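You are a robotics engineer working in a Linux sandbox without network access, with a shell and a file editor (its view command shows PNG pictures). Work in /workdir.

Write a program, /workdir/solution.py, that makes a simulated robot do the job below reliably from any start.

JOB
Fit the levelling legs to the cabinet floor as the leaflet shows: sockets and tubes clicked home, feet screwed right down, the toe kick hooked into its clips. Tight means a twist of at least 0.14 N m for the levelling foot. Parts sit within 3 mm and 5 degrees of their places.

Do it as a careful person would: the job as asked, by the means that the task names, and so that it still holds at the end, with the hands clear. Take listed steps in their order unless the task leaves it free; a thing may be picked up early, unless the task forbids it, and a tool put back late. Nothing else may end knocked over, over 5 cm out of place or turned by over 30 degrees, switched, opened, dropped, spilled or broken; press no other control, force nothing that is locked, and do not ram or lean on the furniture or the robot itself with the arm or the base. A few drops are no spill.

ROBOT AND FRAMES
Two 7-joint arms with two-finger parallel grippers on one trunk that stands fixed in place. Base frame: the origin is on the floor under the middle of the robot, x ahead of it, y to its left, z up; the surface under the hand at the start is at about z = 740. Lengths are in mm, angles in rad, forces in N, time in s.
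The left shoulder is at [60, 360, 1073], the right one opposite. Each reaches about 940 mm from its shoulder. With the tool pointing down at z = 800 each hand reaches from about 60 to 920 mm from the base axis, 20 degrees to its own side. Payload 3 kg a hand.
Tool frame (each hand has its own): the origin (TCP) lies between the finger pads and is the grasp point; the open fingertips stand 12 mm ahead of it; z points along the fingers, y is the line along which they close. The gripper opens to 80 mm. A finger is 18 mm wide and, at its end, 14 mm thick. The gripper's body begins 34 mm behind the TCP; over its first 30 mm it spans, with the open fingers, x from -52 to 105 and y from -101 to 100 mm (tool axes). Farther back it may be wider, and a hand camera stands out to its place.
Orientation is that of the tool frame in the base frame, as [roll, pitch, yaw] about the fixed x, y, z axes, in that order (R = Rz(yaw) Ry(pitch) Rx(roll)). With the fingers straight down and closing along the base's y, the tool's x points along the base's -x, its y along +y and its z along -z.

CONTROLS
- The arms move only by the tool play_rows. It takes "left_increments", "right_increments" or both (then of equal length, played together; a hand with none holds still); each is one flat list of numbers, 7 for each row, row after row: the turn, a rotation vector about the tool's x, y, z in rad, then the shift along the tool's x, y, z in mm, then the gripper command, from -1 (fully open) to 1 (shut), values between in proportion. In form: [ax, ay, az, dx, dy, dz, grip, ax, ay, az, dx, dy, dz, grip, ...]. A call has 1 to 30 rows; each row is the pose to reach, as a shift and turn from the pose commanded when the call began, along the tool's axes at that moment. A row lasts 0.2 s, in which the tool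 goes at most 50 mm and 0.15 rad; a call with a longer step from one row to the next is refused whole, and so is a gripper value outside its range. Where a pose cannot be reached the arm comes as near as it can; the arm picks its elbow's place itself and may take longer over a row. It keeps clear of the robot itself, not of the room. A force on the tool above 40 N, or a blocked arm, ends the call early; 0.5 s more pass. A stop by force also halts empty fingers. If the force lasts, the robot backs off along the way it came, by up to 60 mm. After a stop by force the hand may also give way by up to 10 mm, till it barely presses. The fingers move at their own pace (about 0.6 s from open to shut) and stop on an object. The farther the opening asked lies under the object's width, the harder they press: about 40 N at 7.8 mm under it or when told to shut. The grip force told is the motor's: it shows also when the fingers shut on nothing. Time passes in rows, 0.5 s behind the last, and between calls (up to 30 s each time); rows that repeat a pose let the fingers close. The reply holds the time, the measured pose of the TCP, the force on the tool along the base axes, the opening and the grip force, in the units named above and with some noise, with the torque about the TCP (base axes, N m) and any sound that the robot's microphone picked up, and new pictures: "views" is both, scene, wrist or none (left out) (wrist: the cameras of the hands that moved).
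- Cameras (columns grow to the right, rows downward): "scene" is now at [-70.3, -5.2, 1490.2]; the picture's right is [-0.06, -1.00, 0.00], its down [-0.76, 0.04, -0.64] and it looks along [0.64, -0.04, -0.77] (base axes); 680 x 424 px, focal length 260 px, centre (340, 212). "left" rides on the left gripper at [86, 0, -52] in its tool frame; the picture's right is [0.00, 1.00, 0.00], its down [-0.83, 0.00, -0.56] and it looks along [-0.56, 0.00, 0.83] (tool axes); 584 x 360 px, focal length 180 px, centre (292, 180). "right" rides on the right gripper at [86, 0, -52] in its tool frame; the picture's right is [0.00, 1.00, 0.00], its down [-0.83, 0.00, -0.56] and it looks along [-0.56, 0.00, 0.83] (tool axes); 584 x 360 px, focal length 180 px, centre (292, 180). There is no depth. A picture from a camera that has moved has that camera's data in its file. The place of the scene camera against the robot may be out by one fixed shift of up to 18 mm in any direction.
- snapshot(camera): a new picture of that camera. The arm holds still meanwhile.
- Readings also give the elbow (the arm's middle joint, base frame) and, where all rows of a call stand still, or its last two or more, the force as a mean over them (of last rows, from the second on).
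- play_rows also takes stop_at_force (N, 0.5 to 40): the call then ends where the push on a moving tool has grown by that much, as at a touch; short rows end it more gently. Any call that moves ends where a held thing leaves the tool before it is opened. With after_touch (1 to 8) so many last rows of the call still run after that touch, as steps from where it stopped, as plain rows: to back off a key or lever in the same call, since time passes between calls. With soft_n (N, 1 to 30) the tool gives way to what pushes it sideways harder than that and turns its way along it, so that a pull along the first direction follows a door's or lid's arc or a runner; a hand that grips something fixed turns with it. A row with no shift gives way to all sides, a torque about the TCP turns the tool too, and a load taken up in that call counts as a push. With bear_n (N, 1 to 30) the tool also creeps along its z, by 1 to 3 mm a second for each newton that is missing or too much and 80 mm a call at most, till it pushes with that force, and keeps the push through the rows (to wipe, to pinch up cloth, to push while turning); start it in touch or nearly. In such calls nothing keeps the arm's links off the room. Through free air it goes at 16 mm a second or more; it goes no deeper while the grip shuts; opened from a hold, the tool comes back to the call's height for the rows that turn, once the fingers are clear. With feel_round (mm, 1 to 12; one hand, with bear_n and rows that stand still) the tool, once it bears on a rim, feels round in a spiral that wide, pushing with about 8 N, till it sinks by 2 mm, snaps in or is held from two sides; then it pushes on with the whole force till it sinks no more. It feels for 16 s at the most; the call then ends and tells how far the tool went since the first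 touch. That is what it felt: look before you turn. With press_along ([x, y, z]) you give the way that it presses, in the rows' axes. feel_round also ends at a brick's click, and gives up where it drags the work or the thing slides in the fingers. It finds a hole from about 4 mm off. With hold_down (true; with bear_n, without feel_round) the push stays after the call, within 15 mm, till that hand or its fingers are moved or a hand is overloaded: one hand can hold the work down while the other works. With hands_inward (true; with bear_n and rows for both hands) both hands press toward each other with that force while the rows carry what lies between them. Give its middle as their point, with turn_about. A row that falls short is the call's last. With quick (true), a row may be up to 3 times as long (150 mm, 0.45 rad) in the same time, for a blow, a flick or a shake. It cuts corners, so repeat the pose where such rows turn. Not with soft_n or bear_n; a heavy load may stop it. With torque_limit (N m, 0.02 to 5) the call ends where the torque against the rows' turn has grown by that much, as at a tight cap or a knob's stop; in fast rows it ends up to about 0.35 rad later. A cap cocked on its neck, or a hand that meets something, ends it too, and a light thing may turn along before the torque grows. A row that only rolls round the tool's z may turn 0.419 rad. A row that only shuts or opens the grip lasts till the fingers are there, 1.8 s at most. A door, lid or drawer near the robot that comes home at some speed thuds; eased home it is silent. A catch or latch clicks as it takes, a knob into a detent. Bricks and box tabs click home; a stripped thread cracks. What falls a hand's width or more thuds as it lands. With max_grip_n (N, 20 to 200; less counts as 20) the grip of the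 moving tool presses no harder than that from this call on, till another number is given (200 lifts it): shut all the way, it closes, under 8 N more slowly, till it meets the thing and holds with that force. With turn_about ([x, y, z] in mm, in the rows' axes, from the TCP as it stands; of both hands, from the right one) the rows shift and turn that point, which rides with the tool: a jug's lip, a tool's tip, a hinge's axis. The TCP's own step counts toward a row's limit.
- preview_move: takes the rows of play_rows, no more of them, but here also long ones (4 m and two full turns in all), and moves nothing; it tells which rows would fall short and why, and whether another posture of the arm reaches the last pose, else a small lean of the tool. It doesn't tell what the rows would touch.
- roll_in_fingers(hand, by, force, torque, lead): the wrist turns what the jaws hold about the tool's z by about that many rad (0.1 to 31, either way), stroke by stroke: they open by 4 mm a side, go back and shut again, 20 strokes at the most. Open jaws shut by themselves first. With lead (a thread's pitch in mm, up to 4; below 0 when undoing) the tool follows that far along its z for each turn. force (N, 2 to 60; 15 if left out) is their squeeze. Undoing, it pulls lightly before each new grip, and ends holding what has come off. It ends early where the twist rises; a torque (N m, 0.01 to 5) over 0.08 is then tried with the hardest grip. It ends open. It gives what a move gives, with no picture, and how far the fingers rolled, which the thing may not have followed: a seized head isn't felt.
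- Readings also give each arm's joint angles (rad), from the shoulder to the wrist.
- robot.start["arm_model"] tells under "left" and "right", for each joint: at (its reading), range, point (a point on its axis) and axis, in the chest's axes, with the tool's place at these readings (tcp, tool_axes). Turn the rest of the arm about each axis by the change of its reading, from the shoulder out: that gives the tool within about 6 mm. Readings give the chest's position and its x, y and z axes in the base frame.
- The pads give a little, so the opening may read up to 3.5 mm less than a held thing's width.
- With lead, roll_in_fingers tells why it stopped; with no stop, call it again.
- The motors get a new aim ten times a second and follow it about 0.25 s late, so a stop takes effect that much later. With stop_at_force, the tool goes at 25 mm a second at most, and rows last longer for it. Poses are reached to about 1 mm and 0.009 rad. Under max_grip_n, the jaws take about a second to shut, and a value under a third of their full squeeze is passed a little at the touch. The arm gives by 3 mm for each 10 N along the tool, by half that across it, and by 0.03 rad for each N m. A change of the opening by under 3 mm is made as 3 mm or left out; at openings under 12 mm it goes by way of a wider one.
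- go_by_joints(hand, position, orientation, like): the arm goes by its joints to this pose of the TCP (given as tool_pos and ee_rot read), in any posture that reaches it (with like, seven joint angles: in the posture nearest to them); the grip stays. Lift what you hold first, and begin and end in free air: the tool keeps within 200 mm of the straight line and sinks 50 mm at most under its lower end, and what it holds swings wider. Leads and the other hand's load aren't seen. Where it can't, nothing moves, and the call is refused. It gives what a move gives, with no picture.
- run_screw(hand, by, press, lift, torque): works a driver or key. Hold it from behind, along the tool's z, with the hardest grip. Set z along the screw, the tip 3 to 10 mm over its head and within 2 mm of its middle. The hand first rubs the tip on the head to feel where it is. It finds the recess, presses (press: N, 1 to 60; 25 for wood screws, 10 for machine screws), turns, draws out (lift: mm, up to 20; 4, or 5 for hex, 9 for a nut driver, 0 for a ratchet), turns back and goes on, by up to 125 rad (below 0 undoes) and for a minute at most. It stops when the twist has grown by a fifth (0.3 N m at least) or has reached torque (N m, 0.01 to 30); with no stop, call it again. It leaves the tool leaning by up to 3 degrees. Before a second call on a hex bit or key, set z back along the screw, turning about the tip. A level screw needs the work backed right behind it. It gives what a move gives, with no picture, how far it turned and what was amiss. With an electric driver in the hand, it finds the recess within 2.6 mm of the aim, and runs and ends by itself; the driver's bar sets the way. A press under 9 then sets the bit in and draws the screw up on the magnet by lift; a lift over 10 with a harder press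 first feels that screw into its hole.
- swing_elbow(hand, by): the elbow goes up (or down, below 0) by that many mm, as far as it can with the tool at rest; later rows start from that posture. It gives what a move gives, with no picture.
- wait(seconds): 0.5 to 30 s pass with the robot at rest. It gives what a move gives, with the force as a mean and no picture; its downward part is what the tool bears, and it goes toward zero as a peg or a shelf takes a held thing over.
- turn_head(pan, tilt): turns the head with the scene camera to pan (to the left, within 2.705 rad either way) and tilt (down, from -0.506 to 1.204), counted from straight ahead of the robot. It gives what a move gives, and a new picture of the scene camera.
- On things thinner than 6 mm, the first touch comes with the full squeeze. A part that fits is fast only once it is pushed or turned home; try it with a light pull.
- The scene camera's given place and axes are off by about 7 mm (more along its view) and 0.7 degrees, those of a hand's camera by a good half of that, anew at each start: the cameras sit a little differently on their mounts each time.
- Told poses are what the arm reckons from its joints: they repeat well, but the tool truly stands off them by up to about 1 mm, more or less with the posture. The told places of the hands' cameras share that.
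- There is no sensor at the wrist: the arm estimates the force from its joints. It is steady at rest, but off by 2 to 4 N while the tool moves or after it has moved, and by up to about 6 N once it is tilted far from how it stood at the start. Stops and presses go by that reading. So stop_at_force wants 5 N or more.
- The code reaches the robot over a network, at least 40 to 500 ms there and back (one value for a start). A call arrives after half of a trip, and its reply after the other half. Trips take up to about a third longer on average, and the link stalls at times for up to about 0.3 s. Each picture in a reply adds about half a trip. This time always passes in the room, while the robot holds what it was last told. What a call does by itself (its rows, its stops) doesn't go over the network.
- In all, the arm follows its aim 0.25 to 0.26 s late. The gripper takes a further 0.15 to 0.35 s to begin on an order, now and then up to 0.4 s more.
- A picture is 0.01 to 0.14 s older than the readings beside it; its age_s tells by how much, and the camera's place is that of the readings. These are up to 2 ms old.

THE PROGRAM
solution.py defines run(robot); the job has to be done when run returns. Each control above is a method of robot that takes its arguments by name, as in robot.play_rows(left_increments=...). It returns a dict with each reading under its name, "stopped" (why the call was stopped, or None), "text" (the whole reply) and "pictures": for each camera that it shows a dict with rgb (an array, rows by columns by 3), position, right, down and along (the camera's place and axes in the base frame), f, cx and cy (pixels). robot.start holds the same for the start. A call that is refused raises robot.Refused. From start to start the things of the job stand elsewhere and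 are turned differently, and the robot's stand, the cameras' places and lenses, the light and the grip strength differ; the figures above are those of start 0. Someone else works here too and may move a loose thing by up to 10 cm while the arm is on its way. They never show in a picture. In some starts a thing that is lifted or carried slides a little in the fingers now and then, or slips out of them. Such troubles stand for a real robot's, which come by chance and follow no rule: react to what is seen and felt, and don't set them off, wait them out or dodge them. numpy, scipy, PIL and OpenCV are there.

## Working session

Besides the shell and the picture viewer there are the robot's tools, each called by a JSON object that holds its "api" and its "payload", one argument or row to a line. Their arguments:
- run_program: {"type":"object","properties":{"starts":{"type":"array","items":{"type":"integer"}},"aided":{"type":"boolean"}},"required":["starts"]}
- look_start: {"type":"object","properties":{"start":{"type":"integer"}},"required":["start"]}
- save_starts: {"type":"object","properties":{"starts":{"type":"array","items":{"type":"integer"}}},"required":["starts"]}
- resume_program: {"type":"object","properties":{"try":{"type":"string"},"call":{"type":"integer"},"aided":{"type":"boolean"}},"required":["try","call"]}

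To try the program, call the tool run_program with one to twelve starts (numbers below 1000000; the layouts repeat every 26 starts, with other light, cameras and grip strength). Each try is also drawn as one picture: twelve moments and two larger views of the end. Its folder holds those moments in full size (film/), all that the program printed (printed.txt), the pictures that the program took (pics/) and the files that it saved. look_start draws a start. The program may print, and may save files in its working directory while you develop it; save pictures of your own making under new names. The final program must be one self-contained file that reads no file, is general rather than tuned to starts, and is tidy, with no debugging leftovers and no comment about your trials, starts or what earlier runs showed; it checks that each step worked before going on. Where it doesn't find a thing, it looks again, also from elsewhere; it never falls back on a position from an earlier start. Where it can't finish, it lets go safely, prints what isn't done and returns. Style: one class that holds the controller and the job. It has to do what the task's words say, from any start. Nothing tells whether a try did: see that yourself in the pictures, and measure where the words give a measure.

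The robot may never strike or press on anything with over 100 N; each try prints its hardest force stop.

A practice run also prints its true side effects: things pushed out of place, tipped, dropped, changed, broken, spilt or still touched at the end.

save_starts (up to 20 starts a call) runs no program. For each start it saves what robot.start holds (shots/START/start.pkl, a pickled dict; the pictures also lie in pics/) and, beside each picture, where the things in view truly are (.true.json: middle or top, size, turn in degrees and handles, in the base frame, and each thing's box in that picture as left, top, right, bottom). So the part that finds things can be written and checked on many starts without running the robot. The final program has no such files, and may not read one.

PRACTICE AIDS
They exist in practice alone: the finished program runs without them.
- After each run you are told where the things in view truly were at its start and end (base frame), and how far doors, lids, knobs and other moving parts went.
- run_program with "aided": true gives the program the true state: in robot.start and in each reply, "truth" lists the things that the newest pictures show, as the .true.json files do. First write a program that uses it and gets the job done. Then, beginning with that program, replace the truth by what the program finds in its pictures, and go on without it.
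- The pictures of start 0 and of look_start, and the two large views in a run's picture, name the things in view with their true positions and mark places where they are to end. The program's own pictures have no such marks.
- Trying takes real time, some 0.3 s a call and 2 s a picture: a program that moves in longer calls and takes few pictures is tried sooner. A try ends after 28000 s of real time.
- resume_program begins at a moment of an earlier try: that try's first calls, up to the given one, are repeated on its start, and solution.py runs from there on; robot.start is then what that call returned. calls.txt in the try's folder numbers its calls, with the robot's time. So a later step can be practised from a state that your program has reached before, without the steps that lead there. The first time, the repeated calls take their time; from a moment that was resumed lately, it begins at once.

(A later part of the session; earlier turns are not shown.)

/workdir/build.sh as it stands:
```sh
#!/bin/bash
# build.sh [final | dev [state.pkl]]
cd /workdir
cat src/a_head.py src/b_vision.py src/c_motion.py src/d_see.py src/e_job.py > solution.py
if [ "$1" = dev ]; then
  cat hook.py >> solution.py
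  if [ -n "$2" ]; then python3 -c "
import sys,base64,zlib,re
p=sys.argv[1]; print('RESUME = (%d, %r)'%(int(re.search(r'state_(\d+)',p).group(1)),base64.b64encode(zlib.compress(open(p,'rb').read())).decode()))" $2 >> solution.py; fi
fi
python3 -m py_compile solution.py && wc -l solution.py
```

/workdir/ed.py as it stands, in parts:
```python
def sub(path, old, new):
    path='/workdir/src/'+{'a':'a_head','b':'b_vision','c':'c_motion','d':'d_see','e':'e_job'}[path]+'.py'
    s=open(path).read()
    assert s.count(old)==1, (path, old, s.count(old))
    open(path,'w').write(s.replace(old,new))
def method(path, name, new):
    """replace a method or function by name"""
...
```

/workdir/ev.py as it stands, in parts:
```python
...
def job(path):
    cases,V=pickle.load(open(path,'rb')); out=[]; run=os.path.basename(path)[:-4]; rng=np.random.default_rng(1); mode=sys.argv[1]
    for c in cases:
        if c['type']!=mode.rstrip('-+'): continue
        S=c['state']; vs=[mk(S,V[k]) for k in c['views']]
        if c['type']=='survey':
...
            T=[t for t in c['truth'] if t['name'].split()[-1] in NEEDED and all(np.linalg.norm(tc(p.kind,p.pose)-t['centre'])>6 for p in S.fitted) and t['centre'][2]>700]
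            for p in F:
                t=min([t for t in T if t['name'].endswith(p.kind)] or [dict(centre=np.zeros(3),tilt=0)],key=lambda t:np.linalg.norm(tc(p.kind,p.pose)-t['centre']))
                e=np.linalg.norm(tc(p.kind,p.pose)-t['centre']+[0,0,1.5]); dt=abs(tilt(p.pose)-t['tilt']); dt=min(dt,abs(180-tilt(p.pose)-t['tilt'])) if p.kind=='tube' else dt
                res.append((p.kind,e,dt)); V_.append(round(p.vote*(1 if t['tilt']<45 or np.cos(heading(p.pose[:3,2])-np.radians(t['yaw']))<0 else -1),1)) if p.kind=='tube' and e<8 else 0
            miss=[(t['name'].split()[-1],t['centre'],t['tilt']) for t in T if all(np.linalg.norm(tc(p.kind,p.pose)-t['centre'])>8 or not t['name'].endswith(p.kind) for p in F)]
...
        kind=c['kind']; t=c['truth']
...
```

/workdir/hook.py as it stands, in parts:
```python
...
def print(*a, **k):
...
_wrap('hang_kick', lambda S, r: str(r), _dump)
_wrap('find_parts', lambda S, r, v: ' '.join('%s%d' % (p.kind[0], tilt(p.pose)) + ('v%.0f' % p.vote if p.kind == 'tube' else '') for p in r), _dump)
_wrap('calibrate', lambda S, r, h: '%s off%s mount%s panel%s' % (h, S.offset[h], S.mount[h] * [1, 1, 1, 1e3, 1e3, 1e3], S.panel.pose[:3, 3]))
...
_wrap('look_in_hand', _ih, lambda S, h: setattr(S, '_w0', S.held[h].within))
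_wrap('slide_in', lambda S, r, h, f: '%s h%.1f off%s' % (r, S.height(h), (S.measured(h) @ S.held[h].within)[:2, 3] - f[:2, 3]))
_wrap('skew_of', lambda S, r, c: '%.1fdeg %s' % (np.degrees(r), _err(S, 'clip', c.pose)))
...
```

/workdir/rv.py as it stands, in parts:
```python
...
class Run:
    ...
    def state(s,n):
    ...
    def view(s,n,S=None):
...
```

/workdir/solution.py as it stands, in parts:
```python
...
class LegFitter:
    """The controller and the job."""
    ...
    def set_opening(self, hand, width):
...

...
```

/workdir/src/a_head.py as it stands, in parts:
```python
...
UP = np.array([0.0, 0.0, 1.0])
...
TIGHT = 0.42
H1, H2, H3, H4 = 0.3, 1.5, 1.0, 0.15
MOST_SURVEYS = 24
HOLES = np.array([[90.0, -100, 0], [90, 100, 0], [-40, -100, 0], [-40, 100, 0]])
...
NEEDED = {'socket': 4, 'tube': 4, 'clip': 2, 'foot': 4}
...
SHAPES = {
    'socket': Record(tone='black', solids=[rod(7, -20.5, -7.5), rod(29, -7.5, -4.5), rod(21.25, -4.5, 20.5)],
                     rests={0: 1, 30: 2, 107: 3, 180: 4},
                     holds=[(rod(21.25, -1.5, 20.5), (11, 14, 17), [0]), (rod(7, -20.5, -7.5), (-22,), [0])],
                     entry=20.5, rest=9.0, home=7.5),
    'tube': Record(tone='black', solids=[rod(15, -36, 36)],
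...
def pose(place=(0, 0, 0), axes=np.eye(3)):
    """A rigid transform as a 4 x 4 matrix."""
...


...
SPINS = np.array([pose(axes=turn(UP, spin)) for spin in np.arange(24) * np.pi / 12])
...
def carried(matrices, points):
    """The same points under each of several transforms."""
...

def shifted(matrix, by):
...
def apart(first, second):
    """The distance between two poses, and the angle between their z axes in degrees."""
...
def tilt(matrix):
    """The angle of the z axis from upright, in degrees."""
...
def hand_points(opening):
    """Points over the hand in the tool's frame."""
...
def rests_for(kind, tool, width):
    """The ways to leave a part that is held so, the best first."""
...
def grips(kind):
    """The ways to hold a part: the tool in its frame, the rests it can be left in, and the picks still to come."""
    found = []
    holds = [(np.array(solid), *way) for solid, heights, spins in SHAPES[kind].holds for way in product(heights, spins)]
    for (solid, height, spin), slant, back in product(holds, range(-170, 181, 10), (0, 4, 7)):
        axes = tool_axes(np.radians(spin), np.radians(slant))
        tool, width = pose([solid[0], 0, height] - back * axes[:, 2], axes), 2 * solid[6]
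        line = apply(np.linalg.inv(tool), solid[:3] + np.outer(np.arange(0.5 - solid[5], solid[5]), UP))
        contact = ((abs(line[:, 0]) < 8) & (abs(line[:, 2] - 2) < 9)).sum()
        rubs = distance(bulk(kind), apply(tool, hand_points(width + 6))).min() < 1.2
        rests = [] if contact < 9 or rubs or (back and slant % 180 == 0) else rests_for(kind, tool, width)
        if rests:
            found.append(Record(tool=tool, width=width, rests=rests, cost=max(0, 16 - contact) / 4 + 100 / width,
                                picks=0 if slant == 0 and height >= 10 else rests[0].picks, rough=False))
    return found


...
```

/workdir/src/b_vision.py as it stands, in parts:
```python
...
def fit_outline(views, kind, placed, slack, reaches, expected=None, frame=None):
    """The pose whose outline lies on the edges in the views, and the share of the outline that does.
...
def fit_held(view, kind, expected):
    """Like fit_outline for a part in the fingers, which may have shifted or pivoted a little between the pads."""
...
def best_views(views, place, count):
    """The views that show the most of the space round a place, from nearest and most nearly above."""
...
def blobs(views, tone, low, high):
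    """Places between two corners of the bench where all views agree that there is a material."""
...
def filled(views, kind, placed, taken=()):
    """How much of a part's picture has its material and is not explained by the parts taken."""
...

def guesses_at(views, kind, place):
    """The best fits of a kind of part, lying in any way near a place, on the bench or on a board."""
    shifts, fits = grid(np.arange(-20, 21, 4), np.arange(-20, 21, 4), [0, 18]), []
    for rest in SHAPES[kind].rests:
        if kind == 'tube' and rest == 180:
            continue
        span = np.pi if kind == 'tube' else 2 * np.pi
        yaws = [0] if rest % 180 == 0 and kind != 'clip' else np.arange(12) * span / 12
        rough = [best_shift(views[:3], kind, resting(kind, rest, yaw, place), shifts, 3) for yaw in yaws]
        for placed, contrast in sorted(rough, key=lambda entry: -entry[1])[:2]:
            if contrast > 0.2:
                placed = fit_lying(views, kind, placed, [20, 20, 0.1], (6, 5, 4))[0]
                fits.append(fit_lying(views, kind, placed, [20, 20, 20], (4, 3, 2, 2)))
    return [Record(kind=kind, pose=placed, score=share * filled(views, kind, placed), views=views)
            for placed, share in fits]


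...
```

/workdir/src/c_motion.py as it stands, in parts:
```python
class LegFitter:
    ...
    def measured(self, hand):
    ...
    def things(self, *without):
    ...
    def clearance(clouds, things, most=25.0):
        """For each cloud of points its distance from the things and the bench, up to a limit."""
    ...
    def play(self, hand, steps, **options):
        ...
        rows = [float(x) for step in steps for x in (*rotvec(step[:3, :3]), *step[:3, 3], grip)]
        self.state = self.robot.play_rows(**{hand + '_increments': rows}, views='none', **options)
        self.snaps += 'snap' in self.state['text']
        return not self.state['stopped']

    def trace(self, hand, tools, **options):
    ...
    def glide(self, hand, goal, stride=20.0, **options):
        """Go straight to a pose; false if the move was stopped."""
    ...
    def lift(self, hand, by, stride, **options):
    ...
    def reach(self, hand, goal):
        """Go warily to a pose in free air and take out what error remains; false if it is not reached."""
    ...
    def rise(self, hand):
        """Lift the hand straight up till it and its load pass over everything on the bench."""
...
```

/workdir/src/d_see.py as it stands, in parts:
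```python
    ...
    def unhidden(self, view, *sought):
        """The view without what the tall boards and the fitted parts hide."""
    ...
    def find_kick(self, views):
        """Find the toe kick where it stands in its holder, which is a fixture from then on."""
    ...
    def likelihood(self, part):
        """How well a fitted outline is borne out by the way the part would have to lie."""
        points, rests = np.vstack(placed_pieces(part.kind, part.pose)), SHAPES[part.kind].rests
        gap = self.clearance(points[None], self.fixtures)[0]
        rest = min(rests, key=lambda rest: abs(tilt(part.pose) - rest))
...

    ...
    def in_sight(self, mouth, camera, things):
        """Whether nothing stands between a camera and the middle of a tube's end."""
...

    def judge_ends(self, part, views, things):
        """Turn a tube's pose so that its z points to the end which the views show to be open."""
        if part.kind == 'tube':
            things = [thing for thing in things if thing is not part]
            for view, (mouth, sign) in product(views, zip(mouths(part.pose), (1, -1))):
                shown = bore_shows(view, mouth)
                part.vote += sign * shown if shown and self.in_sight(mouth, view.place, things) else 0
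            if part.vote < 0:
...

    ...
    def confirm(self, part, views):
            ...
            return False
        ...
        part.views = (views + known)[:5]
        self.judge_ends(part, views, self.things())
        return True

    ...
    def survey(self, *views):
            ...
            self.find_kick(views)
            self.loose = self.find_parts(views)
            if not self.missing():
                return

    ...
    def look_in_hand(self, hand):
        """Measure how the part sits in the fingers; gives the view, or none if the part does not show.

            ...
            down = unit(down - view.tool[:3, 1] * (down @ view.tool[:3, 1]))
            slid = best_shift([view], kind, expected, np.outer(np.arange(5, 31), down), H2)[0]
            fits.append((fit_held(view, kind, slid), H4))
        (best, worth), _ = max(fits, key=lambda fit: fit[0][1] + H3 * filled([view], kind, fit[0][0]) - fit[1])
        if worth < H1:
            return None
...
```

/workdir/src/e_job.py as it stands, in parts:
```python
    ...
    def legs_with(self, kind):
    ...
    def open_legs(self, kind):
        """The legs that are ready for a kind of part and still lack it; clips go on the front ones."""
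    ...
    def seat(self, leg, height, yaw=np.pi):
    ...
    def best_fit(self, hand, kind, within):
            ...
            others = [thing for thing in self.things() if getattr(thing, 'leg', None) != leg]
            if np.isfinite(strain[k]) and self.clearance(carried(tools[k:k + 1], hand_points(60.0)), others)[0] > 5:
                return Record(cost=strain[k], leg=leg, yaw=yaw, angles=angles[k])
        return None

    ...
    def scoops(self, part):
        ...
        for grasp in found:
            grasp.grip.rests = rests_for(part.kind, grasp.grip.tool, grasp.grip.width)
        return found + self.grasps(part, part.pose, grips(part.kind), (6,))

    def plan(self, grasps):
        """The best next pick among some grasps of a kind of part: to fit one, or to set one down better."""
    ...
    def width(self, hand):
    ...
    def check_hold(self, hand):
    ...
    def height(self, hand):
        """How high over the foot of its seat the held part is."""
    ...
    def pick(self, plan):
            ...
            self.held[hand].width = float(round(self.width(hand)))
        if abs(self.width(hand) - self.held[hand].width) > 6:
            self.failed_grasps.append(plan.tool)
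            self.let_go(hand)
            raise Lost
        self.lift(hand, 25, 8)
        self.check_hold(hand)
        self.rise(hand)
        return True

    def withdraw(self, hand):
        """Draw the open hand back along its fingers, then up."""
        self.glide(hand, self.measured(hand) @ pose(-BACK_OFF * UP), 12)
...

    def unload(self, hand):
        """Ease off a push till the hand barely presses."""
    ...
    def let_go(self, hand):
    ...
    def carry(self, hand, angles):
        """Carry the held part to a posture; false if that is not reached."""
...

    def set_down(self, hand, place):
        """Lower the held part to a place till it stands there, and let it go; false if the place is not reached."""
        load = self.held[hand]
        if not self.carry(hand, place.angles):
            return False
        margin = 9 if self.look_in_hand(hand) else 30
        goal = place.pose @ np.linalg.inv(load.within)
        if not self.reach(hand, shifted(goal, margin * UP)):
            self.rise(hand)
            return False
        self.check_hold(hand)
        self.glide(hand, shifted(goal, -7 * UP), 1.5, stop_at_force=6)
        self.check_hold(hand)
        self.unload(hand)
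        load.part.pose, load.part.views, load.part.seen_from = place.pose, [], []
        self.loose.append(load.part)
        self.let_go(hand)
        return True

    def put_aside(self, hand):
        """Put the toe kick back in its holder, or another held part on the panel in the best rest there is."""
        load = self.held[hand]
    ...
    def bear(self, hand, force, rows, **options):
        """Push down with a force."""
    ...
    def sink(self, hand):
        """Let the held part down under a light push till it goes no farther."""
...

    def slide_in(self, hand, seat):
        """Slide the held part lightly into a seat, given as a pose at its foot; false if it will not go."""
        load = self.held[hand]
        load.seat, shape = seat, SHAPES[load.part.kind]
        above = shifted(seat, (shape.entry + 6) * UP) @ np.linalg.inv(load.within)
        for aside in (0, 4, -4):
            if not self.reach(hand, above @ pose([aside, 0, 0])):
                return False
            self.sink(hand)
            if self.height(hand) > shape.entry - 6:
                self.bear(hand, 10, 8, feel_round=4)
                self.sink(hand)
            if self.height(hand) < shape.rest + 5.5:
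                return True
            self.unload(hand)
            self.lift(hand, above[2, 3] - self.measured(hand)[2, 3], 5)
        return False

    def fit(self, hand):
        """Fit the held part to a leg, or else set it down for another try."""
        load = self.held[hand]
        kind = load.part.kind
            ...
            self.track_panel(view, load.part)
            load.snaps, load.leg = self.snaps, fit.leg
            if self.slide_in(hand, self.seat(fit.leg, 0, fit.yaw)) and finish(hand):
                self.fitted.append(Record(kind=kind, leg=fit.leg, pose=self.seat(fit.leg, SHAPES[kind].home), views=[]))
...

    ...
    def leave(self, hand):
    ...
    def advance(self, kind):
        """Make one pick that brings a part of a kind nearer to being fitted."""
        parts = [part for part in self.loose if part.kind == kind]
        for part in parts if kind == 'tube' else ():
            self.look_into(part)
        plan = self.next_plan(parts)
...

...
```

```bash
cd /workdir && cp -r src src_v4 && cat > /tmp/e1.py <<'EOF'
import sys; sys.path.insert(0,'/workdir')
from ed import *
sub('a', "H1, H2, H3, H4 = 0.3, 1.5, 1.0, 0.15\n", "")
sub('d', "down), H2)[0]", "down), 1.5)[0]")
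sub('d', "fits.append((fit_held(view, kind, slid), H4))", "fits.append((fit_held(view, kind, slid), 0.15))")
sub('d', "fit[0][1] + H3 * filled(", "fit[0][1] + filled(")
sub('d', "if worth < H1:", "if worth < 0.3:")
sub('a', """            found.append(Record(tool=tool, width=width, rests=rests, cost=max(0, 16 - contact) / 4 + 100 / width,
                                picks=0 if slant == 0 and height >= 10 else rests[0].picks, rough=False))
""", """            cost = max(0, 16 - contact) / 4 + 100 / width + max(0, abs(height - solid[2]) - 12) / 8
            found.append(Record(tool=tool, width=width, rests=rests, cost=cost, rough=False,
                                picks=0 if slant == 0 and height >= 10 else rests[0].picks))
""")
sub('e', """            grasp.grip.rests = rests_for(part.kind, grasp.grip.tool, grasp.grip.width)
""", """            rests = rests_for(part.kind, grasp.grip.tool, grasp.grip.width)
            grasp.grip.rests = sorted(rests, key=lambda rest: abs(tilt(rest.pose) - tilt(part.pose)))[:1]
""")
sub('e', """        if abs(self.width(hand) - self.held[hand].width) > 6:
            self.failed_grasps.append(plan.tool)
            self.let_go(hand)
            raise Lost
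        self.lift(hand, 25, 8)
        self.check_hold(hand)
""", """        if abs(self.width(hand) - self.held[hand].width) > 6 or not self.draw_up(hand, 25):
            self.failed_grasps.append(plan.tool)
            self.let_go(hand)
            raise Lost
""")
sub('e', """    def withdraw(self, hand):
""", """    def draw_up(self, hand, by):
        \"\"\"Lift the held part warily; false if it is caught.\"\"\"
        free = self.lift(hand, by, 5, stop_at_force=10)
        self.check_hold(hand)
        return free or 'left the tool' in self.state['stopped']

    def withdraw(self, hand):
""")
method('e', 'set_down', '''
    def set_down(self, hand, place):
        """Lower the held part to a place till it stands there, and let it go; false if the place is not reached."""
        load = self.held[hand]
        if not self.carry(hand, place.angles):
            return False
        self.look_in_hand(hand)
        goal = place.pose @ np.linalg.inv(load.within)
        if not self.reach(hand, shifted(goal, 30 * UP)):
            self.rise(hand)
            return False
        for _ in range(3):
            self.check_hold(hand)
            self.glide(hand, shifted(goal, -7 * UP), 1.5, stop_at_force=6)
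            if self.measured(hand)[2, 3] < goal[2, 3] + 3 or self.bears(hand):
                break
        self.check_hold(hand)
        load.part.pose, load.part.views, load.part.seen_from = place.pose, [], []
        self.loose.append(load.part)
        return self.leave(hand)
''')
EOF
grep -h "stop_at_force': 6" runs/018*/trace.txt | cut -c1-260 | head -12; grep -h -B1 -A4 "^466 " runs/018_start16/trace.txt | cut -c1-330;  grep -h -A4 "^463 " runs/018_start16/trace.txt | cut -c1-430
```

```text
129 245s play_rows l {'stop_at_force': 6} 12x[ 8.5 -0.1 14.2  1. ] -> [718.4, -59.5, 792.3] F[2.9, 1.9, 0.6] w40.4 ["stopped in row 11 (left hand): the force on the tool changed by as much as was asked; the commanded pose now lies on the row's line, as far alo
186 356s play_rows r {'stop_at_force': 6} 11x[12.7 -0.8 10.2  1. ] -> [549.1, -57.7, 822.2] F[-1.1, 0.0, 3.6] w29.4 ["stopped in row 8 (right hand): the force on the tool changed by as much as was asked; the commanded pose now lies on the row's line, as far al
228 436s play_rows l {'stop_at_force': 6} 12x[ 0.2 -0.1 16.6  1. ] -> [653.0, -46.9, 775.9] F[0.9, 1.2, 0.4] w28.8 ["stopped in row 11 (left hand): the force on the tool changed by as much as was asked; the commanded pose now lies on the row's line, as far alo
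246 472s play_rows l {'stop_at_force': 6} 11x[-14.    0.5   7.8   1. ] -> [495.0, -61.7, 810.5] F[5.0, -0.9, -1.8] w28.8 ["stopped in row 9 (left hand): the force on the tool changed by as much as was asked; the commanded pose now lies on the row's line, as fa
291 562s play_rows l {'stop_at_force': 6} 11x[ 0.7 -0.7 16.1  1. ] -> [606.6, -58.5, 776.1] F[0.6, 0.7, 0.8] w28.8 ["stopped in row 9 (left hand): the force on the tool changed by as much as was asked; the commanded pose now lies on the row's line, as far alon
309 594s play_rows l {'stop_at_force': 6} 11x[-13.7  -0.1   8.1   1. ] -> [547.1, -55.9, 820.8] F[-0.9, 2.1, 0.0] w28.8 ["stopped in row 10 (left hand): the force on the tool changed by as much as was asked; the commanded pose now lies on the row's line, as fa
354 683s play_rows l {'stop_at_force': 6} 11x[ 0.1  0.7 15.9  1. ] -> [499.2, -58.8, 776.2] F[-0.9, 2.4, 1.9] w71.6 ["stopped in row 9 (left hand): the force on the tool changed by as much as was asked; the commanded pose now lies on the row's line, as far alo
373 718s play_rows l {'stop_at_force': 6} 11x[-14.2  -0.2   8.1   1. ] -> [493.4, -61.9, 797.7] F[4.0, 0.3, -0.7] w29.0 ["stopped in row 9 (left hand): the force on the tool changed by as much as was asked; the commanded pose now lies on the row's line, as far
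442 857s play_rows r {'stop_at_force': 6} 11x[ 3.8  0.8 15.6  1. ] -> [720.7, -58.7, 777.0] F[-0.4, -2.5, 2.6] w38.8 ["stopped in row 9 (right hand): the force on the tool changed by as much as was asked; the commanded pose now lies on the row's line, as far a
568 1359s play_rows r {'stop_at_force': 6} 11x[-5.7  0.  14.9  1. ] -> [500.2, -58.5, 796.3] F[0.3, -2.9, 2.1] w47.8 ["stopped in row 10 (right hand): the force on the tool changed by as much as was asked; the commanded pose now lies on the row's line, as far 
177 311s play_rows l {'stop_at_force': 6} 11x[ 7.4  0.8 14.1  1. ] -> [769.4, -57.6, 792.4] F[-0.9, 0.0, 2.0] w41.2 ["stopped in row 9 (left hand): the force on the tool changed by as much as was asked; the commanded pose now lies on the row's line, as far alo
285 504s play_rows l {'stop_at_force': 6} 11x[-13.4   0.5   7.9   1. ] -> [549.8, -59.6, 798.4] F[-3.7, 2.3, -0.2] w28.8 ["stopped in row 7 (left hand): the force on the tool changed by as much as was asked; the commanded pose now lies on the row's line, as fa
465 839s play_rows r {'stop_at_force': 12} 1x[-0.4  0.6  0.8  1. ] -> [531.2, -70.2, 784.7] F[0.9, -0.6, -1.6] w28.8 
466 840s play_rows r {'stop_at_force': 6} 11x[-0.1 -0.6 15.6  1. ] -> [531.7, -70.2, 783.8] F[1.5, -1.3, 1.2] w28.8 ["stopped in row 4 (right hand): the force on the tool changed by as much as was asked; the commanded pose now lies on the row's line, as far along as the tool got"]
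467 842s play_rows r  5x[ 0.   0.   0.  -0.1] -> [531.5, -70.9, 782.9] F[1.0, -0.8, -1.1] w45.9 
468 844s play_rows r  4x[  0.    0.  -45.   -0.1] -> [532.0, -70.5, 827.8] F[1.2, -0.4, -0.4] w45.9 
469 845s play_rows r  3x[  1.    0.1 -64.6  -0.1] -> [532.2, -70.1, 892.6] F[1.9, 1.2, -0.4] w45.9 ['heard: thud']
  [469 845s] plan left tube at[552. -59. 772.] t89 lean30 gap6 cost30 -> rest t0 lean59 at[552. -59.]
463 837s play_rows r {'stop_at_force': 12} 12x[ -0.9  -0.3 114.3   1. ] -> [532.0, -70.1, 784.6] F[0.6, 0.9, 0.5] w28.8 
464 838s play_rows r {'stop_at_force': 12} 1x[ 0.9 -0.3 -0.5  1. ] -> [531.4, -71.5, 785.9] F[0.5, -0.7, -2.4] w28.8 
465 839s play_rows r {'stop_at_force': 12} 1x[-0.4  0.6  0.8  1. ] -> [531.2, -70.2, 784.7] F[0.9, -0.6, -1.6] w28.8 
466 840s play_rows r {'stop_at_force': 6} 11x[-0.1 -0.6 15.6  1. ] -> [531.7, -70.2, 783.8] F[1.5, -1.3, 1.2] w28.8 ["stopped in row 4 (right hand): the force on the tool changed by as much as was asked; the commanded pose now lies on the row's line, as far along as the tool got"]
467 842s play_rows r  5x[ 0.   0.   0.  -0.1] -> [531.5, -70.9, 782.9] F[1.0, -0.8, -1.1] w45.9 
```

```bash
cd /workdir && for a in "19 438 450" "24 145 156" "24 568 580" "23 536 546" "4 76 84"; do set -- $a; echo == $1; awk -v a=$2 -v b=$3 '{n=$1; if (n ~ /^\[/) n=substr(n,2)+0; if (n+0>=a && n+0<=b) print}' runs/018_start$1/trace.txt | cut -c1-200; done
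```

```text
== 19
  [438 796s] confirm True foot t0 v0.0 err[ 1.2 -1.2 -1.9] dt0
439 798s play_rows r {'stop_at_force': 12} 3x[-0.2  0.6 23.7 -0.8] -> [812.6, -244.0, 798.1] F[-1.1, -1.3, -1.0] w72.8 
440 800s play_rows r {'stop_at_force': 9} 4x[ 0.5  0.2 21.7 -0.8] -> [813.7, -244.6, 776.6] F[0.2, 0.1, -0.2] w72.8 
441 802s play_rows r  5x[0. 0. 0. 1.] -> [813.6, -244.6, 776.4] F[0.2, 0.1, -0.2] w47.7 
442 803s play_rows r  4x[  0.   -0.1 -25.    1. ] -> [813.4, -244.2, 801.2] F[-0.7, -0.2, -0.7] w36.3 ['stopped in row 4 (right hand): the held thing left the tool; the commanded pose is now the measu
443 805s play_rows r  5x[   0.2   -0.4 -117.1    1. ] -> [813.3, -244.5, 918.5] F[0.0, 0.1, 0.2] w0.0 
444 807s play_rows r  5x[ 0.  0.  0. -1.] -> [813.2, -244.0, 918.2] F[-0.3, -0.5, 0.4] w80.0 
  [444 807s] free_hands None
445 813s go_by_joints r   -> [532.0, -46.2, 922.8] F[1.4, 0.6, -0.1] w80.0 
447 815s go_by_joints r   -> [738.7, -47.0, 917.6] F[-0.1, -1.4, -0.1] w80.0 
449 817s go_by_joints r   -> [737.9, -236.6, 917.1] F[0.0, 0.5, 0.6] w80.0 
== 24
145 285s play_rows r {'stop_at_force': 12} 3x[-0.5  0.7 23.5 -0.7] -> [633.0, 32.5, 811.8] F[2.2, 0.2, -0.3] w66.0 
146 286s play_rows r {'stop_at_force': 12} 1x[-1.  -0.2 -1.4 -0.7] -> [632.0, 32.8, 813.8] F[2.1, 0.2, -0.7] w66.0 
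147 287s play_rows r {'stop_at_force': 9} 4x[ 0.1 -0.2 22.6 -0.7] -> [632.4, 32.8, 791.6] F[1.3, 0.5, -0.3] w66.0 
148 290s play_rows r  5x[0. 0. 0. 1.] -> [632.3, 32.8, 791.6] F[1.3, 0.5, -0.4] w41.5 
149 291s play_rows r  4x[ -0.1   0.  -25.    1. ] -> [631.7, 33.4, 817.1] F[1.6, 0.9, -2.2] w31.6 ['stopped in row 4 (right hand): the held thing left the tool; the commanded pose is now the measured 
150 293s play_rows r  4x[ -0.3   0.1 -97.6   1. ] -> [631.6, 32.9, 914.2] F[2.1, 1.3, -1.5] w0.0 
151 296s play_rows r  5x[ 0.  0.  0. -1.] -> [631.6, 33.1, 914.3] F[2.1, 1.4, -1.2] w80.0 
  [151 296s] free_hands None
152 300s go_by_joints r   -> [504.0, 113.0, 922.2] F[0.1, 1.2, -0.2] w80.0 
154 302s go_by_joints r   -> [678.4, 113.2, 904.0] F[0.9, 0.9, -0.9] w80.0 
156 304s go_by_joints r   -> [710.8, -77.7, 916.5] F[1.3, 1.4, -1.3] w80.0 
== 24
568 1309s play_rows r {'stop_at_force': 12} 3x[-0.3 -2.2 23.4 -0.8] -> [632.9, 89.7, 813.1] F[1.4, 0.2, -1.6] w72.8 
569 1310s play_rows r {'stop_at_force': 9} 4x[-0.8  0.3 22.3 -0.8] -> [632.4, 89.4, 790.4] F[0.9, 1.0, -1.1] w72.8 
570 1313s play_rows r  5x[0. 0. 0. 1.] -> [632.5, 89.5, 790.8] F[0.9, 1.0, -1.0] w47.5 
571 1314s play_rows r  4x[  1.3   0.2 -25.    1. ] -> [633.0, 89.1, 815.6] F[0.7, -0.2, -2.1] w47.5 
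572 1316s play_rows r  4x[  5.1   0.7 -98.8   1. ] -> [632.5, 88.8, 914.2] F[0.6, 0.1, -2.2] w37.6 ['stopped in row 4 (right hand): the held thing left the tool; the commanded pose is now the measured
573 1320s go_by_joints r   -> [545.1, 88.5, 914.4] F[1.7, 0.4, -0.7] w0.0 
574 1322s play_rows r  5x[ 0.  0.  0. -1.] -> [545.1, 88.3, 914.3] F[1.7, 0.4, -0.6] w79.6 
  [574 1322s] free_hands None
575 1324s go_by_joints r   -> [532.4, 52.7, 922.1] F[0.3, 1.1, -0.5] w79.6 
577 1326s go_by_joints r   -> [707.2, 52.6, 905.1] F[1.3, 0.3, -0.8] w79.6 
579 1328s go_by_joints r   -> [739.4, -137.6, 917.0] F[1.3, 1.8, -0.5] w79.6 
== 23
536 1008s play_rows l  4x[ -4.5  -0.  -24.6   1. ] -> [475.9, -348.8, 782.9] F[0.3, 0.1, -2.7] w38.9 
537 1009s play_rows l  5x[ -20.6   -0.2 -113.1    1. ] -> [475.8, -348.4, 897.3] F[-0.8, -0.1, -2.0] w38.9 
538 1012s go_by_joints l   -> [629.2, -1.2, 897.7] F[-0.4, -1.1, -0.6] w38.9 
  [539 1012s] look_in_hand moved[ 0.3 -0.1  0.7] 2.7deg w38.9 err[-0.4  1.9 -0.2] dt2 dyaw1
540 1015s play_rows l {'stop_at_force': 12} 12x[ 11.9   0.1 112.4   1. ] -> [629.0, -5.8, 834.3] F[0.2, 0.1, -1.3] w27.4 ['stopped in row 7 (left hand): the held thing left the tool; the commanded pos
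  [540 1015s] reach False
541 1017s play_rows l  3x[-12.6  -0.  -63.3   1. ] -> [628.7, -5.6, 898.8] F[1.0, 0.0, -2.7] w0.0 
  [541 1017s] set_down False
542 1019s play_rows l  5x[ 0.  0.  0. -1.] -> [628.6, -5.8, 898.8] F[1.0, 0.1, -2.9] w79.9 
  [542 1019s] free_hands None
543 1022s go_by_joints l   -> [492.2, -14.9, 921.6] F[0.9, -0.3, -1.0] w79.9 
545 1025s go_by_joints l   -> [698.5, -15.3, 915.9] F[-0.4, 1.7, -1.7] w79.9 
== 4
76 123s play_rows l {'stop_at_force': 9} 4x[-0.3 -0.  22.5 -0.7] -> [729.9, 434.2, 782.1] F[-1.0, -1.5, 1.9] w66.5 
77 125s play_rows l  5x[0. 0. 0. 1.] -> [729.8, 434.4, 782.1] F[-1.2, -1.4, 1.9] w41.4 
78 126s play_rows l  4x[  0.   0. -25.   1.] -> [729.7, 434.5, 807.4] F[-0.6, 0.7, -1.1] w42.1 
79 127s play_rows l  5x[   0.     0.2 -110.8    1. ] -> [729.9, 434.2, 813.0] F[-1.3, 0.0, 0.6] w0.0 ['stopped in row 1 (left hand): the held thing left the tool; the commanded pose is now the measure
80 129s play_rows l  4x[ -0.    0.3 -79.7   1. ] -> [730.1, 434.3, 892.4] F[0.1, -0.6, 0.3] w0.0 
81 131s play_rows l  5x[ 0.  0.  0. -1.] -> [730.0, 434.2, 892.8] F[-0.1, -0.5, -0.1] w79.8 
  [81 131s] free_hands None
82 133s go_by_joints l   -> [503.7, 112.9, 923.7] F[0.7, 0.1, 0.5] w79.8 
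84 135s go_by_joints l   -> [711.0, 113.8, 918.2] F[-1.5, 0.0, 1.5] w79.8 
```

```bash
cd /workdir && python3 - <<'EOF'
import re
s=open('/tmp/e1.py').read()
s=s.replace("""        return free or 'left the tool' in self.state['stopped']
""","""        return free
""")
s=s.replace("""        for _ in range(3):
            self.check_hold(hand)
            self.glide(hand, shifted(goal, -7 * UP), 1.5, stop_at_force=6)
            if self.measured(hand)[2, 3] < goal[2, 3] + 3 or self.bears(hand):
                break
        self.check_hold(hand)
""","""        for _ in range(3):
            self.glide(hand, shifted(goal, -7 * UP), 1.5, stop_at_force=6)
            self.check_hold(hand)
            self.unload(hand)
            if self.measured(hand)[2, 3] < goal[2, 3] + 4:
                break
""").replace("""        return self.leave(hand)
''')""","""        self.let_go(hand)
        return True
''')""")
open('/tmp/e1.py','w').write(s)
EOF
python3 /tmp/e1.py && cat > /tmp/e2.py <<'EOF'
import sys; sys.path.insert(0,'/workdir')
from ed import *
sub('c', """        self.state = self.robot.play_rows(**{hand + '_increments': rows}, views='none', **options)
        self.snaps += 'snap' in self.state['text']
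        return not self.state['stopped']
""", """        reply = self.robot.play_rows(**{hand + '_increments': rows}, views='none', **options)
        self.snaps += 'snap' in reply['text']
        self.state = self.robot.wait(seconds=1) if 'left the tool' in (reply['stopped'] or '') else reply
        return not reply['stopped']
""")
method('e','slide_in','''
    def slide_in(self, hand, seat):
        """Slide the held part lightly into a seat, given as a pose at its foot; false if it will not go."""
        load = self.held[hand]
        load.seat, load.snaps, shape = seat, self.snaps, SHAPES[load.part.kind]
        above = shifted(seat, (shape.entry + 6) * UP) @ np.linalg.inv(load.within)
        for aside in (0, 4, -4):
            if self.reach(hand, above @ pose([aside, 0, 0])):
                self.sink(hand)
            elif self.snaps == load.snaps:
                return False
            if self.height(hand) > shape.entry - 6 and self.snaps == load.snaps:
                self.bear(hand, 10, 8, feel_round=4)
                self.sink(hand)
            if self.height(hand) < shape.rest + 5.5 or self.snaps > load.snaps:
                return True
            self.unload(hand)
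            if not self.draw_up(hand, above[2, 3] - self.measured(hand)[2, 3]):
                break
        return False
''')
sub('e', "            load.snaps, load.leg = self.snaps, fit.leg\n", "            load.leg = fit.leg\n")
sub('b', """    return [Record(kind=kind, pose=placed, score=share * filled(views, kind, placed), views=views)
            for placed, share in fits]
""", """    return [sighting(views, kind, *fit) for fit in fits]
""")
sub('b', '''def guesses_at(views, kind, place):
''', '''def sighting(views, kind, placed, share, leg=None):
    """A loose part as some views show it; its vote tells how sure it is which end of a tube is open."""
    return Record(kind=kind, pose=placed, views=views, score=share * filled(views, kind, placed), leg=leg,
                  vote=0.0, seen_from=[], tries=0)


def guesses_at(views, kind, place):
''')
method('d','find_parts','''
    def guess_seated(self, views, kind, leg):
        """The best fit of a kind of part that has dropped into its seat on a leg."""
        starts = self.seat(leg, SHAPES[kind].rest) @ SPINS[:None if kind == 'clip' else 1]
        views = best_views(views, starts[0, :3, 3], 5)
        fits = [fit_outline(views, kind, start, [0.5, 0.5, 0.5, 0.02, 0.02, 0.3], (4, 3, 2)) for start in starts]
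        return max((sighting(views, kind, *fit, leg) for fit in fits), key=lambda guess: guess.score)

    def find_parts(self, views):
        """Find all the loose parts that the views show; a clip that has dropped onto its tube is fitted."""
        views = [self.unhidden(view) for view in views]
        wanted = {kind: count - len(self.legs_with(kind)) for kind, count in NEEDED.items()}
        kinds, middle, found = [kind for kind in NEEDED if wanted[kind]], self.panel.pose[:2, 3], []
        guesses = [self.guess_seated(views, kind, leg) for kind in kinds for leg in self.open_legs(kind)]
        for tone in {SHAPES[kind].tone for kind in kinds}:
            for place, kind in product(blobs(views, tone, middle - [220, 610], middle + [400, 610]), kinds):
                if SHAPES[kind].tone == tone:
                    guesses += guesses_at(best_views(views, place + 20 * UP, 4), kind, place)
        for guess in sorted(guesses, key=self.likelihood, reverse=True):
            alike = [part for part in found if SHAPES[part.kind].tone == SHAPES[guess.kind].tone]
            room = all(apart(part.pose, guess.pose)[0] > 24 for part in found + self.fitted * (guess.leg is None))
            if (wanted[guess.kind] and room and self.likelihood(guess) > 0.2
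                    and filled(guess.views, guess.kind, guess.pose, alike) > 0.4):
                wanted[guess.kind] -= 1
                found.append(guess)
        self.loose = []
        for part in found:
            (self.fitted if part.kind == 'clip' and part.leg is not None else self.loose).append(part)
        for part in self.loose:
            self.judge_ends(part, views)
''')
sub('d', "gap = self.clearance(points[None], self.fixtures)[0]", "gap = self.clearance(points[None], self.fixtures + self.fitted)[0]")
sub('d', """    def judge_ends(self, part, views, things):""", """    def judge_ends(self, part, views):""")
sub('d', """            things = [thing for thing in things if thing is not part]
""", "")
sub('d', "self.in_sight(mouth, view.place, things) else 0", "self.in_sight(mouth, view.place, self.things(part)) else 0")
sub('d', "self.judge_ends(part, views, self.things())", "self.judge_ends(part, views)")
sub('d', "            self.loose = self.find_parts(views)\n", "            self.find_parts(views)\n")
sub('e', "        self.loose = self.find_parts(views)\n", "        self.find_parts(views)\n")
sub('e', "load.part.pose, load.part.views, load.part.seen_from = place.pose, [], []", "load.part.pose, load.part.views, load.part.seen_from, load.part.leg = place.pose, [], [], None")
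EOF
python3 /tmp/e2.py && sed -i "s/_wrap('find_parts', lambda S, r, v: ' '.join('%s%d' % (p.kind\[0\], tilt(p.pose)) + ('v%.0f' % p.vote if p.kind == 'tube' else '') for p in r), _dump)/_wrap('find_parts', lambda S, r, v: ' '.join('%s%d' % (p.kind[0], tilt(p.pose)) + ('v%.0f' % p.vote if p.kind == 'tube' else '') + ('L%d' % p.leg if p.leg is not None else '') for p in S.loose) + ' fitted%d' % len(S.fitted), _dump)/" hook.py && grep -n find_parts hook.py ev.py dry.py pd.py rv.py | cut -c1-200; ./build.sh dev; grep -h snap runs/018_start1[5789]/trace.txt | awk '{print $3,$5,$6}' | sort | uniq -c; cat ev.py
```

```text
hook.py:75:_wrap('find_parts', lambda S, r, v: ' '.join('%s%d' % (p.kind[0], tilt(p.pose)) + ('v%.0f' % p.vote if p.kind == 'tube' else '') + ('L%d' % p.leg if p.leg is not None else '') for p in S.lo
ev.py:19:            S.find_kick(vs); F=S.find_parts(vs); res=[]; V_=[]
1735 solution.py
      8 play_rows {'bear_n': 16}
     24 play_rows {'bear_n': 22}
# offline evaluation: ev.py confirm|hand|survey [NAME=value ...]
import os; os.environ['OMP_NUM_THREADS']=os.environ['OPENBLAS_NUM_THREADS']='1'
import pickle,time,sys,glob,re,copy,multiprocessing as mp
SRC=os.environ.get('SRC','src')
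exec(''.join(open(SRC+'/%s.py'%n).read() for n in('a_head','b_vision','c_motion','d_see','e_job')))
cv2.setNumThreads(1); np.set_printoptions(precision=1,suppress=True,linewidth=190)
for a in sys.argv[2:]: exec(a)
ONLY=os.environ.get('ONLY','')
def tc(kind,p): return apply(p,[10.3,0,0]) if kind=='clip' else apply(p,[0,5,0]) if kind=='kick' else p[:3,3]
def mk(S,e):
    d=S.offset[e['hand']]-e['offset']
    return S.develop(Record(hand=e['hand'],told=shifted(e['told'],d),f=e['f'],centre=e['centre'],tool=shifted(e['tool'],d),width=e['width'],raw=cv2.imdecode(e['jpg'],1),n=e['n']))
def job(path):
    cases,V=pickle.load(open(path,'rb')); out=[]; run=os.path.basename(path)[:-4]; rng=np.random.default_rng(1); mode=sys.argv[1]
    for c in cases:
        if c['type']!=mode.rstrip('-+'): continue
        S=c['state']; vs=[mk(S,V[k]) for k in c['views']]
        if c['type']=='survey':
            S.find_kick(vs); F=S.find_parts(vs); res=[]; V_=[]
            T=[t for t in c['truth'] if t['name'].split()[-1] in NEEDED and all(np.linalg.norm(tc(p.kind,p.pose)-t['centre'])>6 for p in S.fitted) and t['centre'][2]>700]
            for p in F:
                t=min([t for t in T if t['name'].endswith(p.kind)] or [dict(centre=np.zeros(3),tilt=0)],key=lambda t:np.linalg.norm(tc(p.kind,p.pose)-t['centre']))
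                e=np.linalg.norm(tc(p.kind,p.pose)-t['centre']+[0,0,1.5]); dt=abs(tilt(p.pose)-t['tilt']); dt=min(dt,abs(180-tilt(p.pose)-t['tilt'])) if p.kind=='tube' else dt
                res.append((p.kind,e,dt)); V_.append(round(p.vote*(1 if t['tilt']<45 or np.cos(heading(p.pose[:3,2])-np.radians(t['yaw']))<0 else -1),1)) if p.kind=='tube' and e<8 else 0
            miss=[(t['name'].split()[-1],t['centre'],t['tilt']) for t in T if all(np.linalg.norm(tc(p.kind,p.pose)-t['centre'])>8 or not t['name'].endswith(p.kind) for p in F)]
            out.append((run,c['n'],res,miss,S.kick is not None,V_)); continue
        kind=c['kind']; t=c['truth']
        if c['type']=='confirm':
            part=min([p for p in S.things() if p.kind==kind],key=lambda p:apart(p.pose,c['pose'])[0]); keep=part.pose,getattr(part,'vote',0); part.views=[]
            there=np.linalg.norm(tc(kind,part.pose)-t['centre'])<10 and min(abs(tilt(part.pose)-t['tilt']),abs(180-tilt(part.pose)-t['tilt']))<15
            if mode[-1]=='-':
                a=rng.uniform(0,7); part.pose=shifted(part.pose,rng.uniform(25,70)*np.array([np.cos(a),np.sin(a),0])); there=False
            if mode[-1]=='+':
                a=rng.uniform(0,7); part.pose=shifted(part.pose,rng.uniform(4,10)*np.array([np.cos(a),np.sin(a),0]))
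            ok=S.confirm(part,vs); P=part.pose; part.pose,part.vote=keep; part.views=[]
            if mode[-1]=='-': t=min([t for t in V[c['n']]['truth'] if t['name'].endswith(kind if kind!='kick' else 'board')],key=lambda t:np.linalg.norm(tc(kind,P)-t['centre']))
        else:
            v=vs[0]; S.look=lambda hand:v; nom=c['nominal']; there=True
            if mode[-1]=='-': nom=shifted(nom,v.tool[:3,:3].T@UP*rng.uniform(5,22))
            if mode[-1]=='+': nom=pose([rng.uniform(-5,5),0,rng.uniform(-5,5)],turn([0,1,0],rng.uniform(-.2,.2)*(kind!='kick')))@nom
            S.held={v.hand:Record(part=Record(kind=kind),within=nom,down=np.array([0,0,1.]))}; ok=S.look_in_hand(v.hand) is not None; P=v.tool@S.held[v.hand].within; del S.look
        dt=tilt(P)-t['tilt']; dt=min(dt,180-tilt(P)-t['tilt'],key=abs) if kind=='tube' else dt
        out.append((run,c['n'],kind,len(vs),there,ok,tc(kind,P)-t['centre'],dt))
    return out
if __name__=='__main__':
    t0=time.time()
    with mp.Pool(2) as pool: O=sum(pool.map(job,[p for p in sorted(glob.glob('tmp/set/*.pkl')) if re.search(ONLY,p)],1),[])
    if sys.argv[1]=='survey':
        A=[r for o in O for r in o[2]]; print('parts',len(A),'bad',sum(r[1]>5 or r[2]>10 for r in A),'missed',sum(len(o[3]) for o in O),'rms %.2f'%np.sqrt(np.mean([r[1]**2 for r in A if r[1]<5])),'no kick',sum(not o[4] for o in O))
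        print('votes',[(o[0][9:],o[1],[float(v) for v in o[5] if v<1]) for o in O if any(v<1 for v in o[5])],sum(len(o[5]) for o in O))
        for o in O:
            bad=['%s e%.0f dt%.0f'%r for r in o[2] if r[1]>5 or r[2]>10]
            if bad or o[3]: print(' ',o[0][4:],o[1],bad,o[3])
    else:
        for run in {o[0] for o in O}:
            E=[o[6] for o in O if o[0]==run and o[4] and o[5]]; m=np.median(E,0) if E else np.array([0,0,-1.5])
            for o in O:
                if o[0]==run: o[6][:]-=m
        for kind in ('socket','tube','clip','foot','kick'):
          for nv in (1,2):
            K=[o for o in O if o[2]==kind and o[3]==nv]; G=[o for o in K if o[4] and o[5]]
            if K: print(kind,nv,'n',len(K),'rejected',[(o[0][9:],o[1]) for o in K if o[4] and not o[5]][:8],'false',[(o[0][9:],o[1]) for o in K if not o[4] and o[5] and (np.linalg.norm(o[6])>5 or abs(o[7])>10)][:8],
                'rms %.2f dt %.1f'%(np.sqrt(np.mean([o[6]@o[6] for o in G] or [0])),np.sqrt(np.mean([o[7]**2 for o in G] or [0]))),'big',['%s:%d %.0f/%.0f'%(o[0][9:],o[1],np.linalg.norm(o[6]),o[7]) for o in G if np.linalg.norm(o[6])>3.2 or abs(o[7])>4][:8])
    print('%.0fs'%(time.time()-t0))
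```

```bash
cd /workdir && cat > /tmp/e3.py <<'EOF'
import sys; sys.path.insert(0,'/workdir')
from ed import *
sub('e', """            if np.isfinite(strain[k]) and self.clearance(carried(tools[k:k + 1], hand_points(60.0)), others)[0] > 5:
                return Record(cost=strain[k], leg=leg, yaw=yaw, angles=angles[k])
""", """            gap = min(self.clearance(carried(tools[k:k + 1], hand_points(60.0)), others)[0],
                      self.clearance(carried(tools[k:k + 1], points), [part for part in self.loose if part.leg != leg])[0])
            if np.isfinite(strain[k]) and gap > 5:
                return Record(cost=strain[k], leg=leg, yaw=yaw, angles=angles[k])
""")
sub('e', """        parts = [part for part in self.loose if part.kind == kind]
""", """        parts = [part for part in self.loose if part.kind == kind]
        parts = [part for part in parts if part.leg is not None] or parts
""")
EOF
python3 /tmp/e3.py; python3 - <<'EOF'
s=open('/workdir/ev.py').read()
s=s.replace("S.find_kick(vs); F=S.find_parts(vs); res=[]; V_=[]","""S.find_kick(vs); fit0=list(S.fitted); gs=S.guess_seated
            def spy(v,k,l):
                g=gs(v,k,l)
                if g.score>0.06: print('  seated?',run,c['n'],k,l,'%.2f %.2f'%(g.score,S.likelihood(g)))
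                return g
            S.guess_seated=spy; S.find_parts(vs); F=S.loose+S.fitted[len(fit0):]; S.fitted=fit0; del S.guess_seated; res=[]; V_=[]""")
open('/workdir/ev.py','w').write(s)
EOF
python3 ev.py survey
```

```text
parts 327 bad 1 missed 5 rms 1.90 no kick 0
votes [('15', 49, [-0.0, 0.0, 0.0]), ('16', 49, [-0.0, 0.0]), ('16', 158, [0.0, 0.1]), ('16', 262, [0.0, -0.0]), ('16', 356, [0.0]), ('17', 49, [0.0, -0.0]), ('17', 354, [-0.0]), ('18', 49, [-0.0, -0.0, 0.0]), ('19', 50, [0.0, -0.0]), ('19', 183, [0.0, 0.0]), ('20', 49, [0.0, -0.0]), ('20', 148, [-0.0, 0.0]), ('21', 50, [0.0, 0.0]), ('22', 50, [-0.0, 0.0]), ('22', 156, [-0.0]), ('23', 49, [-0.0, 0.8]), ('23', 91, [-0.0]), ('23', 130, [-0.0, 0.9]), ('23', 218, [0.3, -0.0]), ('24', 50, [-0.0, 0.0, 0.8]), ('24', 180, [0.0, 0.0, -0.0]), ('3', 50, [0.8, 0.0]), ('4', 47, [0.0, 0.2]), ('4', 111, [0.0, 0.0])] 97
  start16 356 ['tube e10 dt0'] [('socket', [751.0, 35.0, 768.0], 2), ('tube', [618.0, -161.0, 812.0], 2), ('socket', [617.0, -163.0, 777.0], 2), ('socket', [621.0, 37.0, 769.0], 2), ('socket', [747.0, -165.0, 776.0], 2)]
109s
```

```bash
cd /workdir && ./build.sh dev && cat >> solution.py <<'EOF'
_sink = LegFitter.sink; _done = {}
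def _drop(S, hand):
    k = S.held[hand].part.kind; _done[k] = _done.get(k, 0) + 1
    if k != 'kick' and _done[k] in (1, 4):
        S.glide(hand, shifted(S.measured(hand), -9 * UP), 2, stop_at_force=6)
        S.set_opening(hand, S.held[hand].width + 20); S.glide(hand, shifted(S.measured(hand), 70 * UP)); S.set_opening(hand, 0)
        print('  [%d] PROBE drop %s' % (S.robot.n, k)); raise Lost
    _sink(S, hand)
LegFitter.sink = _drop
EOF
```

```text
1738 solution.py
```

{"api": "run_program", "payload": {
  "starts": [1,2],
  "aided": true
}}

```text
start 1: the program ran to its end; ended at 1559 s after 1054 calls; force stops 0; side effects: none; picture: runs/020_start1/film.png
truly, at the start (base frame, mm): toe kick clip middle [555.0, -274.0, 749.0], turned -5.0 degrees; toe kick clip middle [544.0, -363.0, 749.0], turned -73.0 degrees; toe kick board middle [665.0, -430.0, 791.0], turned 0.0 degrees; leg socket middle [691.0, 334.0, 766.0], turned -90.0 degrees; leg tube middle [534.0, 226.0, 755.0], turned 145.0 degrees; levelling foot middle [849.0, -141.0, 760.0], turned 89.0 degrees; leg socket middle [710.0, 186.0, 761.0], turned -73.0 degrees; leg tube middle [602.0, 458.0, 755.0], turned 115.0 degrees; levelling foot middle [776.0, -502.0, 760.0], turned -127.0 degrees; leg socket middle [809.0, 444.0, 760.0], turned -98.0 degrees; leg tube middle [630.0, 199.0, 755.0], turned 102.0 degrees; levelling foot middle [832.0, -229.0, 760.0], turned 162.0 degrees; leg socket middle [936.0, 207.0, 760.0], turned 65.0 degrees; leg tube middle [577.0, 318.0, 755.0], turned -138.0 degrees; levelling foot middle [849.0, -317.0, 760.0], turned 121.0 degrees; cabinet floor panel middle [660.0, -10.0, 749.0], turned -90.0 degrees
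truly, at the end (base frame, mm): toe kick clip middle [608.0, 90.0, 795.0], turned -94.0 degrees; toe kick clip middle [608.0, -110.0, 795.0], turned -91.0 degrees; toe kick board middle [665.0, -430.0, 791.0], turned 0.0 degrees; leg socket middle [619.0, -110.0, 766.0], turned -45.0 degrees; leg tube middle [619.0, -110.0, 800.0], turned 2.0 degrees; levelling foot middle [849.0, -141.0, 760.0], turned 89.0 degrees; leg socket middle [749.0, 90.0, 766.0], turned -16.0 degrees; leg tube middle [749.0, -110.0, 800.0], turned 29.0 degrees; levelling foot middle [776.0, -502.0, 760.0], turned -127.0 degrees; leg socket middle [749.0, -110.0, 766.0], turned 127.0 degrees; leg tube middle [749.0, 90.0, 800.0], turned 137.0 degrees; levelling foot middle [832.0, -229.0, 760.0], turned 162.0 degrees; leg socket middle [619.0, 90.0, 766.0], turned 65.0 degrees; leg tube middle [619.0, 90.0, 800.0], turned -30.0 degrees; levelling foot middle [849.0, -317.0, 760.0], turned 121.0 degrees
Not done: 1 of 2 clip parts are fitted, and none of the later steps
calls 1054 rss 378 time 1559 cpu 91

start 2: the program ran to its end; ended at 1718 s after 1114 calls; force stops 0; side effects: none; picture: runs/020_start2/film.png
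truly, at the start (base frame, mm): toe kick clip middle [589.0, -267.0, 749.0], turned -73.0 degrees; toe kick clip middle [608.0, -404.0, 749.0], turned -31.0 degrees; toe kick board middle [665.0, -480.0, 791.0], turned 0.0 degrees; leg socket middle [691.0, 284.0, 766.0], turned -90.0 degrees; leg tube middle [504.0, 228.0, 755.0], turned 64.0 degrees; levelling foot middle [668.0, -564.0, 760.0], turned 73.0 degrees; leg socket middle [691.0, 196.0, 766.0], turned -90.0 degrees; leg tube middle [548.0, 309.0, 755.0], turned -5.0 degrees; levelling foot middle [772.0, -425.0, 762.0], turned 161.0 degrees; leg socket middle [884.0, 340.0, 760.0], turned 147.0 degrees; leg tube middle [595.0, 229.0, 755.0], turned -99.0 degrees; levelling foot middle [850.0, -232.0, 760.0], turned -161.0 degrees; leg socket middle [844.0, 180.0, 761.0], turned -129.0 degrees; leg tube middle [575.0, 390.0, 755.0], turned 176.0 degrees; levelling foot middle [853.0, -359.0, 760.0], turned -93.0 degrees; cabinet floor panel middle [660.0, -60.0, 749.0], turned -90.0 degrees
truly, at the end (base frame, mm): toe kick clip middle [609.0, 38.0, 795.0], turned -79.0 degrees; toe kick clip middle [609.0, 39.0, 813.0], turned -89.0 degrees; toe kick board middle [665.0, -480.0, 791.0], turned 0.0 degrees; leg socket middle [748.0, -161.0, 766.0], turned -41.0 degrees; leg tube middle [619.0, 40.0, 800.0], turned 135.0 degrees; levelling foot middle [668.0, -564.0, 760.0], turned 73.0 degrees; leg socket middle [749.0, 39.0, 766.0], turned -106.0 degrees; leg tube middle [749.0, 39.0, 800.0], turned 46.0 degrees; levelling foot middle [772.0, -425.0, 762.0], turned 161.0 degrees; leg socket middle [619.0, 40.0, 766.0], turned 177.0 degrees; leg tube middle [618.0, -160.0, 800.0], turned 45.0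 degrees; levelling foot middle [850.0, -232.0, 760.0], turned -161.0 degrees; leg socket middle [618.0, -160.0, 766.0], turned -111.0 degrees; leg tube middle [748.0, -161.0, 800.0], turned -8.0 degrees; levelling foot middle [853.0, -359.0, 760.0], turned -93.0 degrees
Not done: 0 of 2 clip parts are fitted, and none of the later steps
calls 1114 rss 370 time 1718 cpu 102
```

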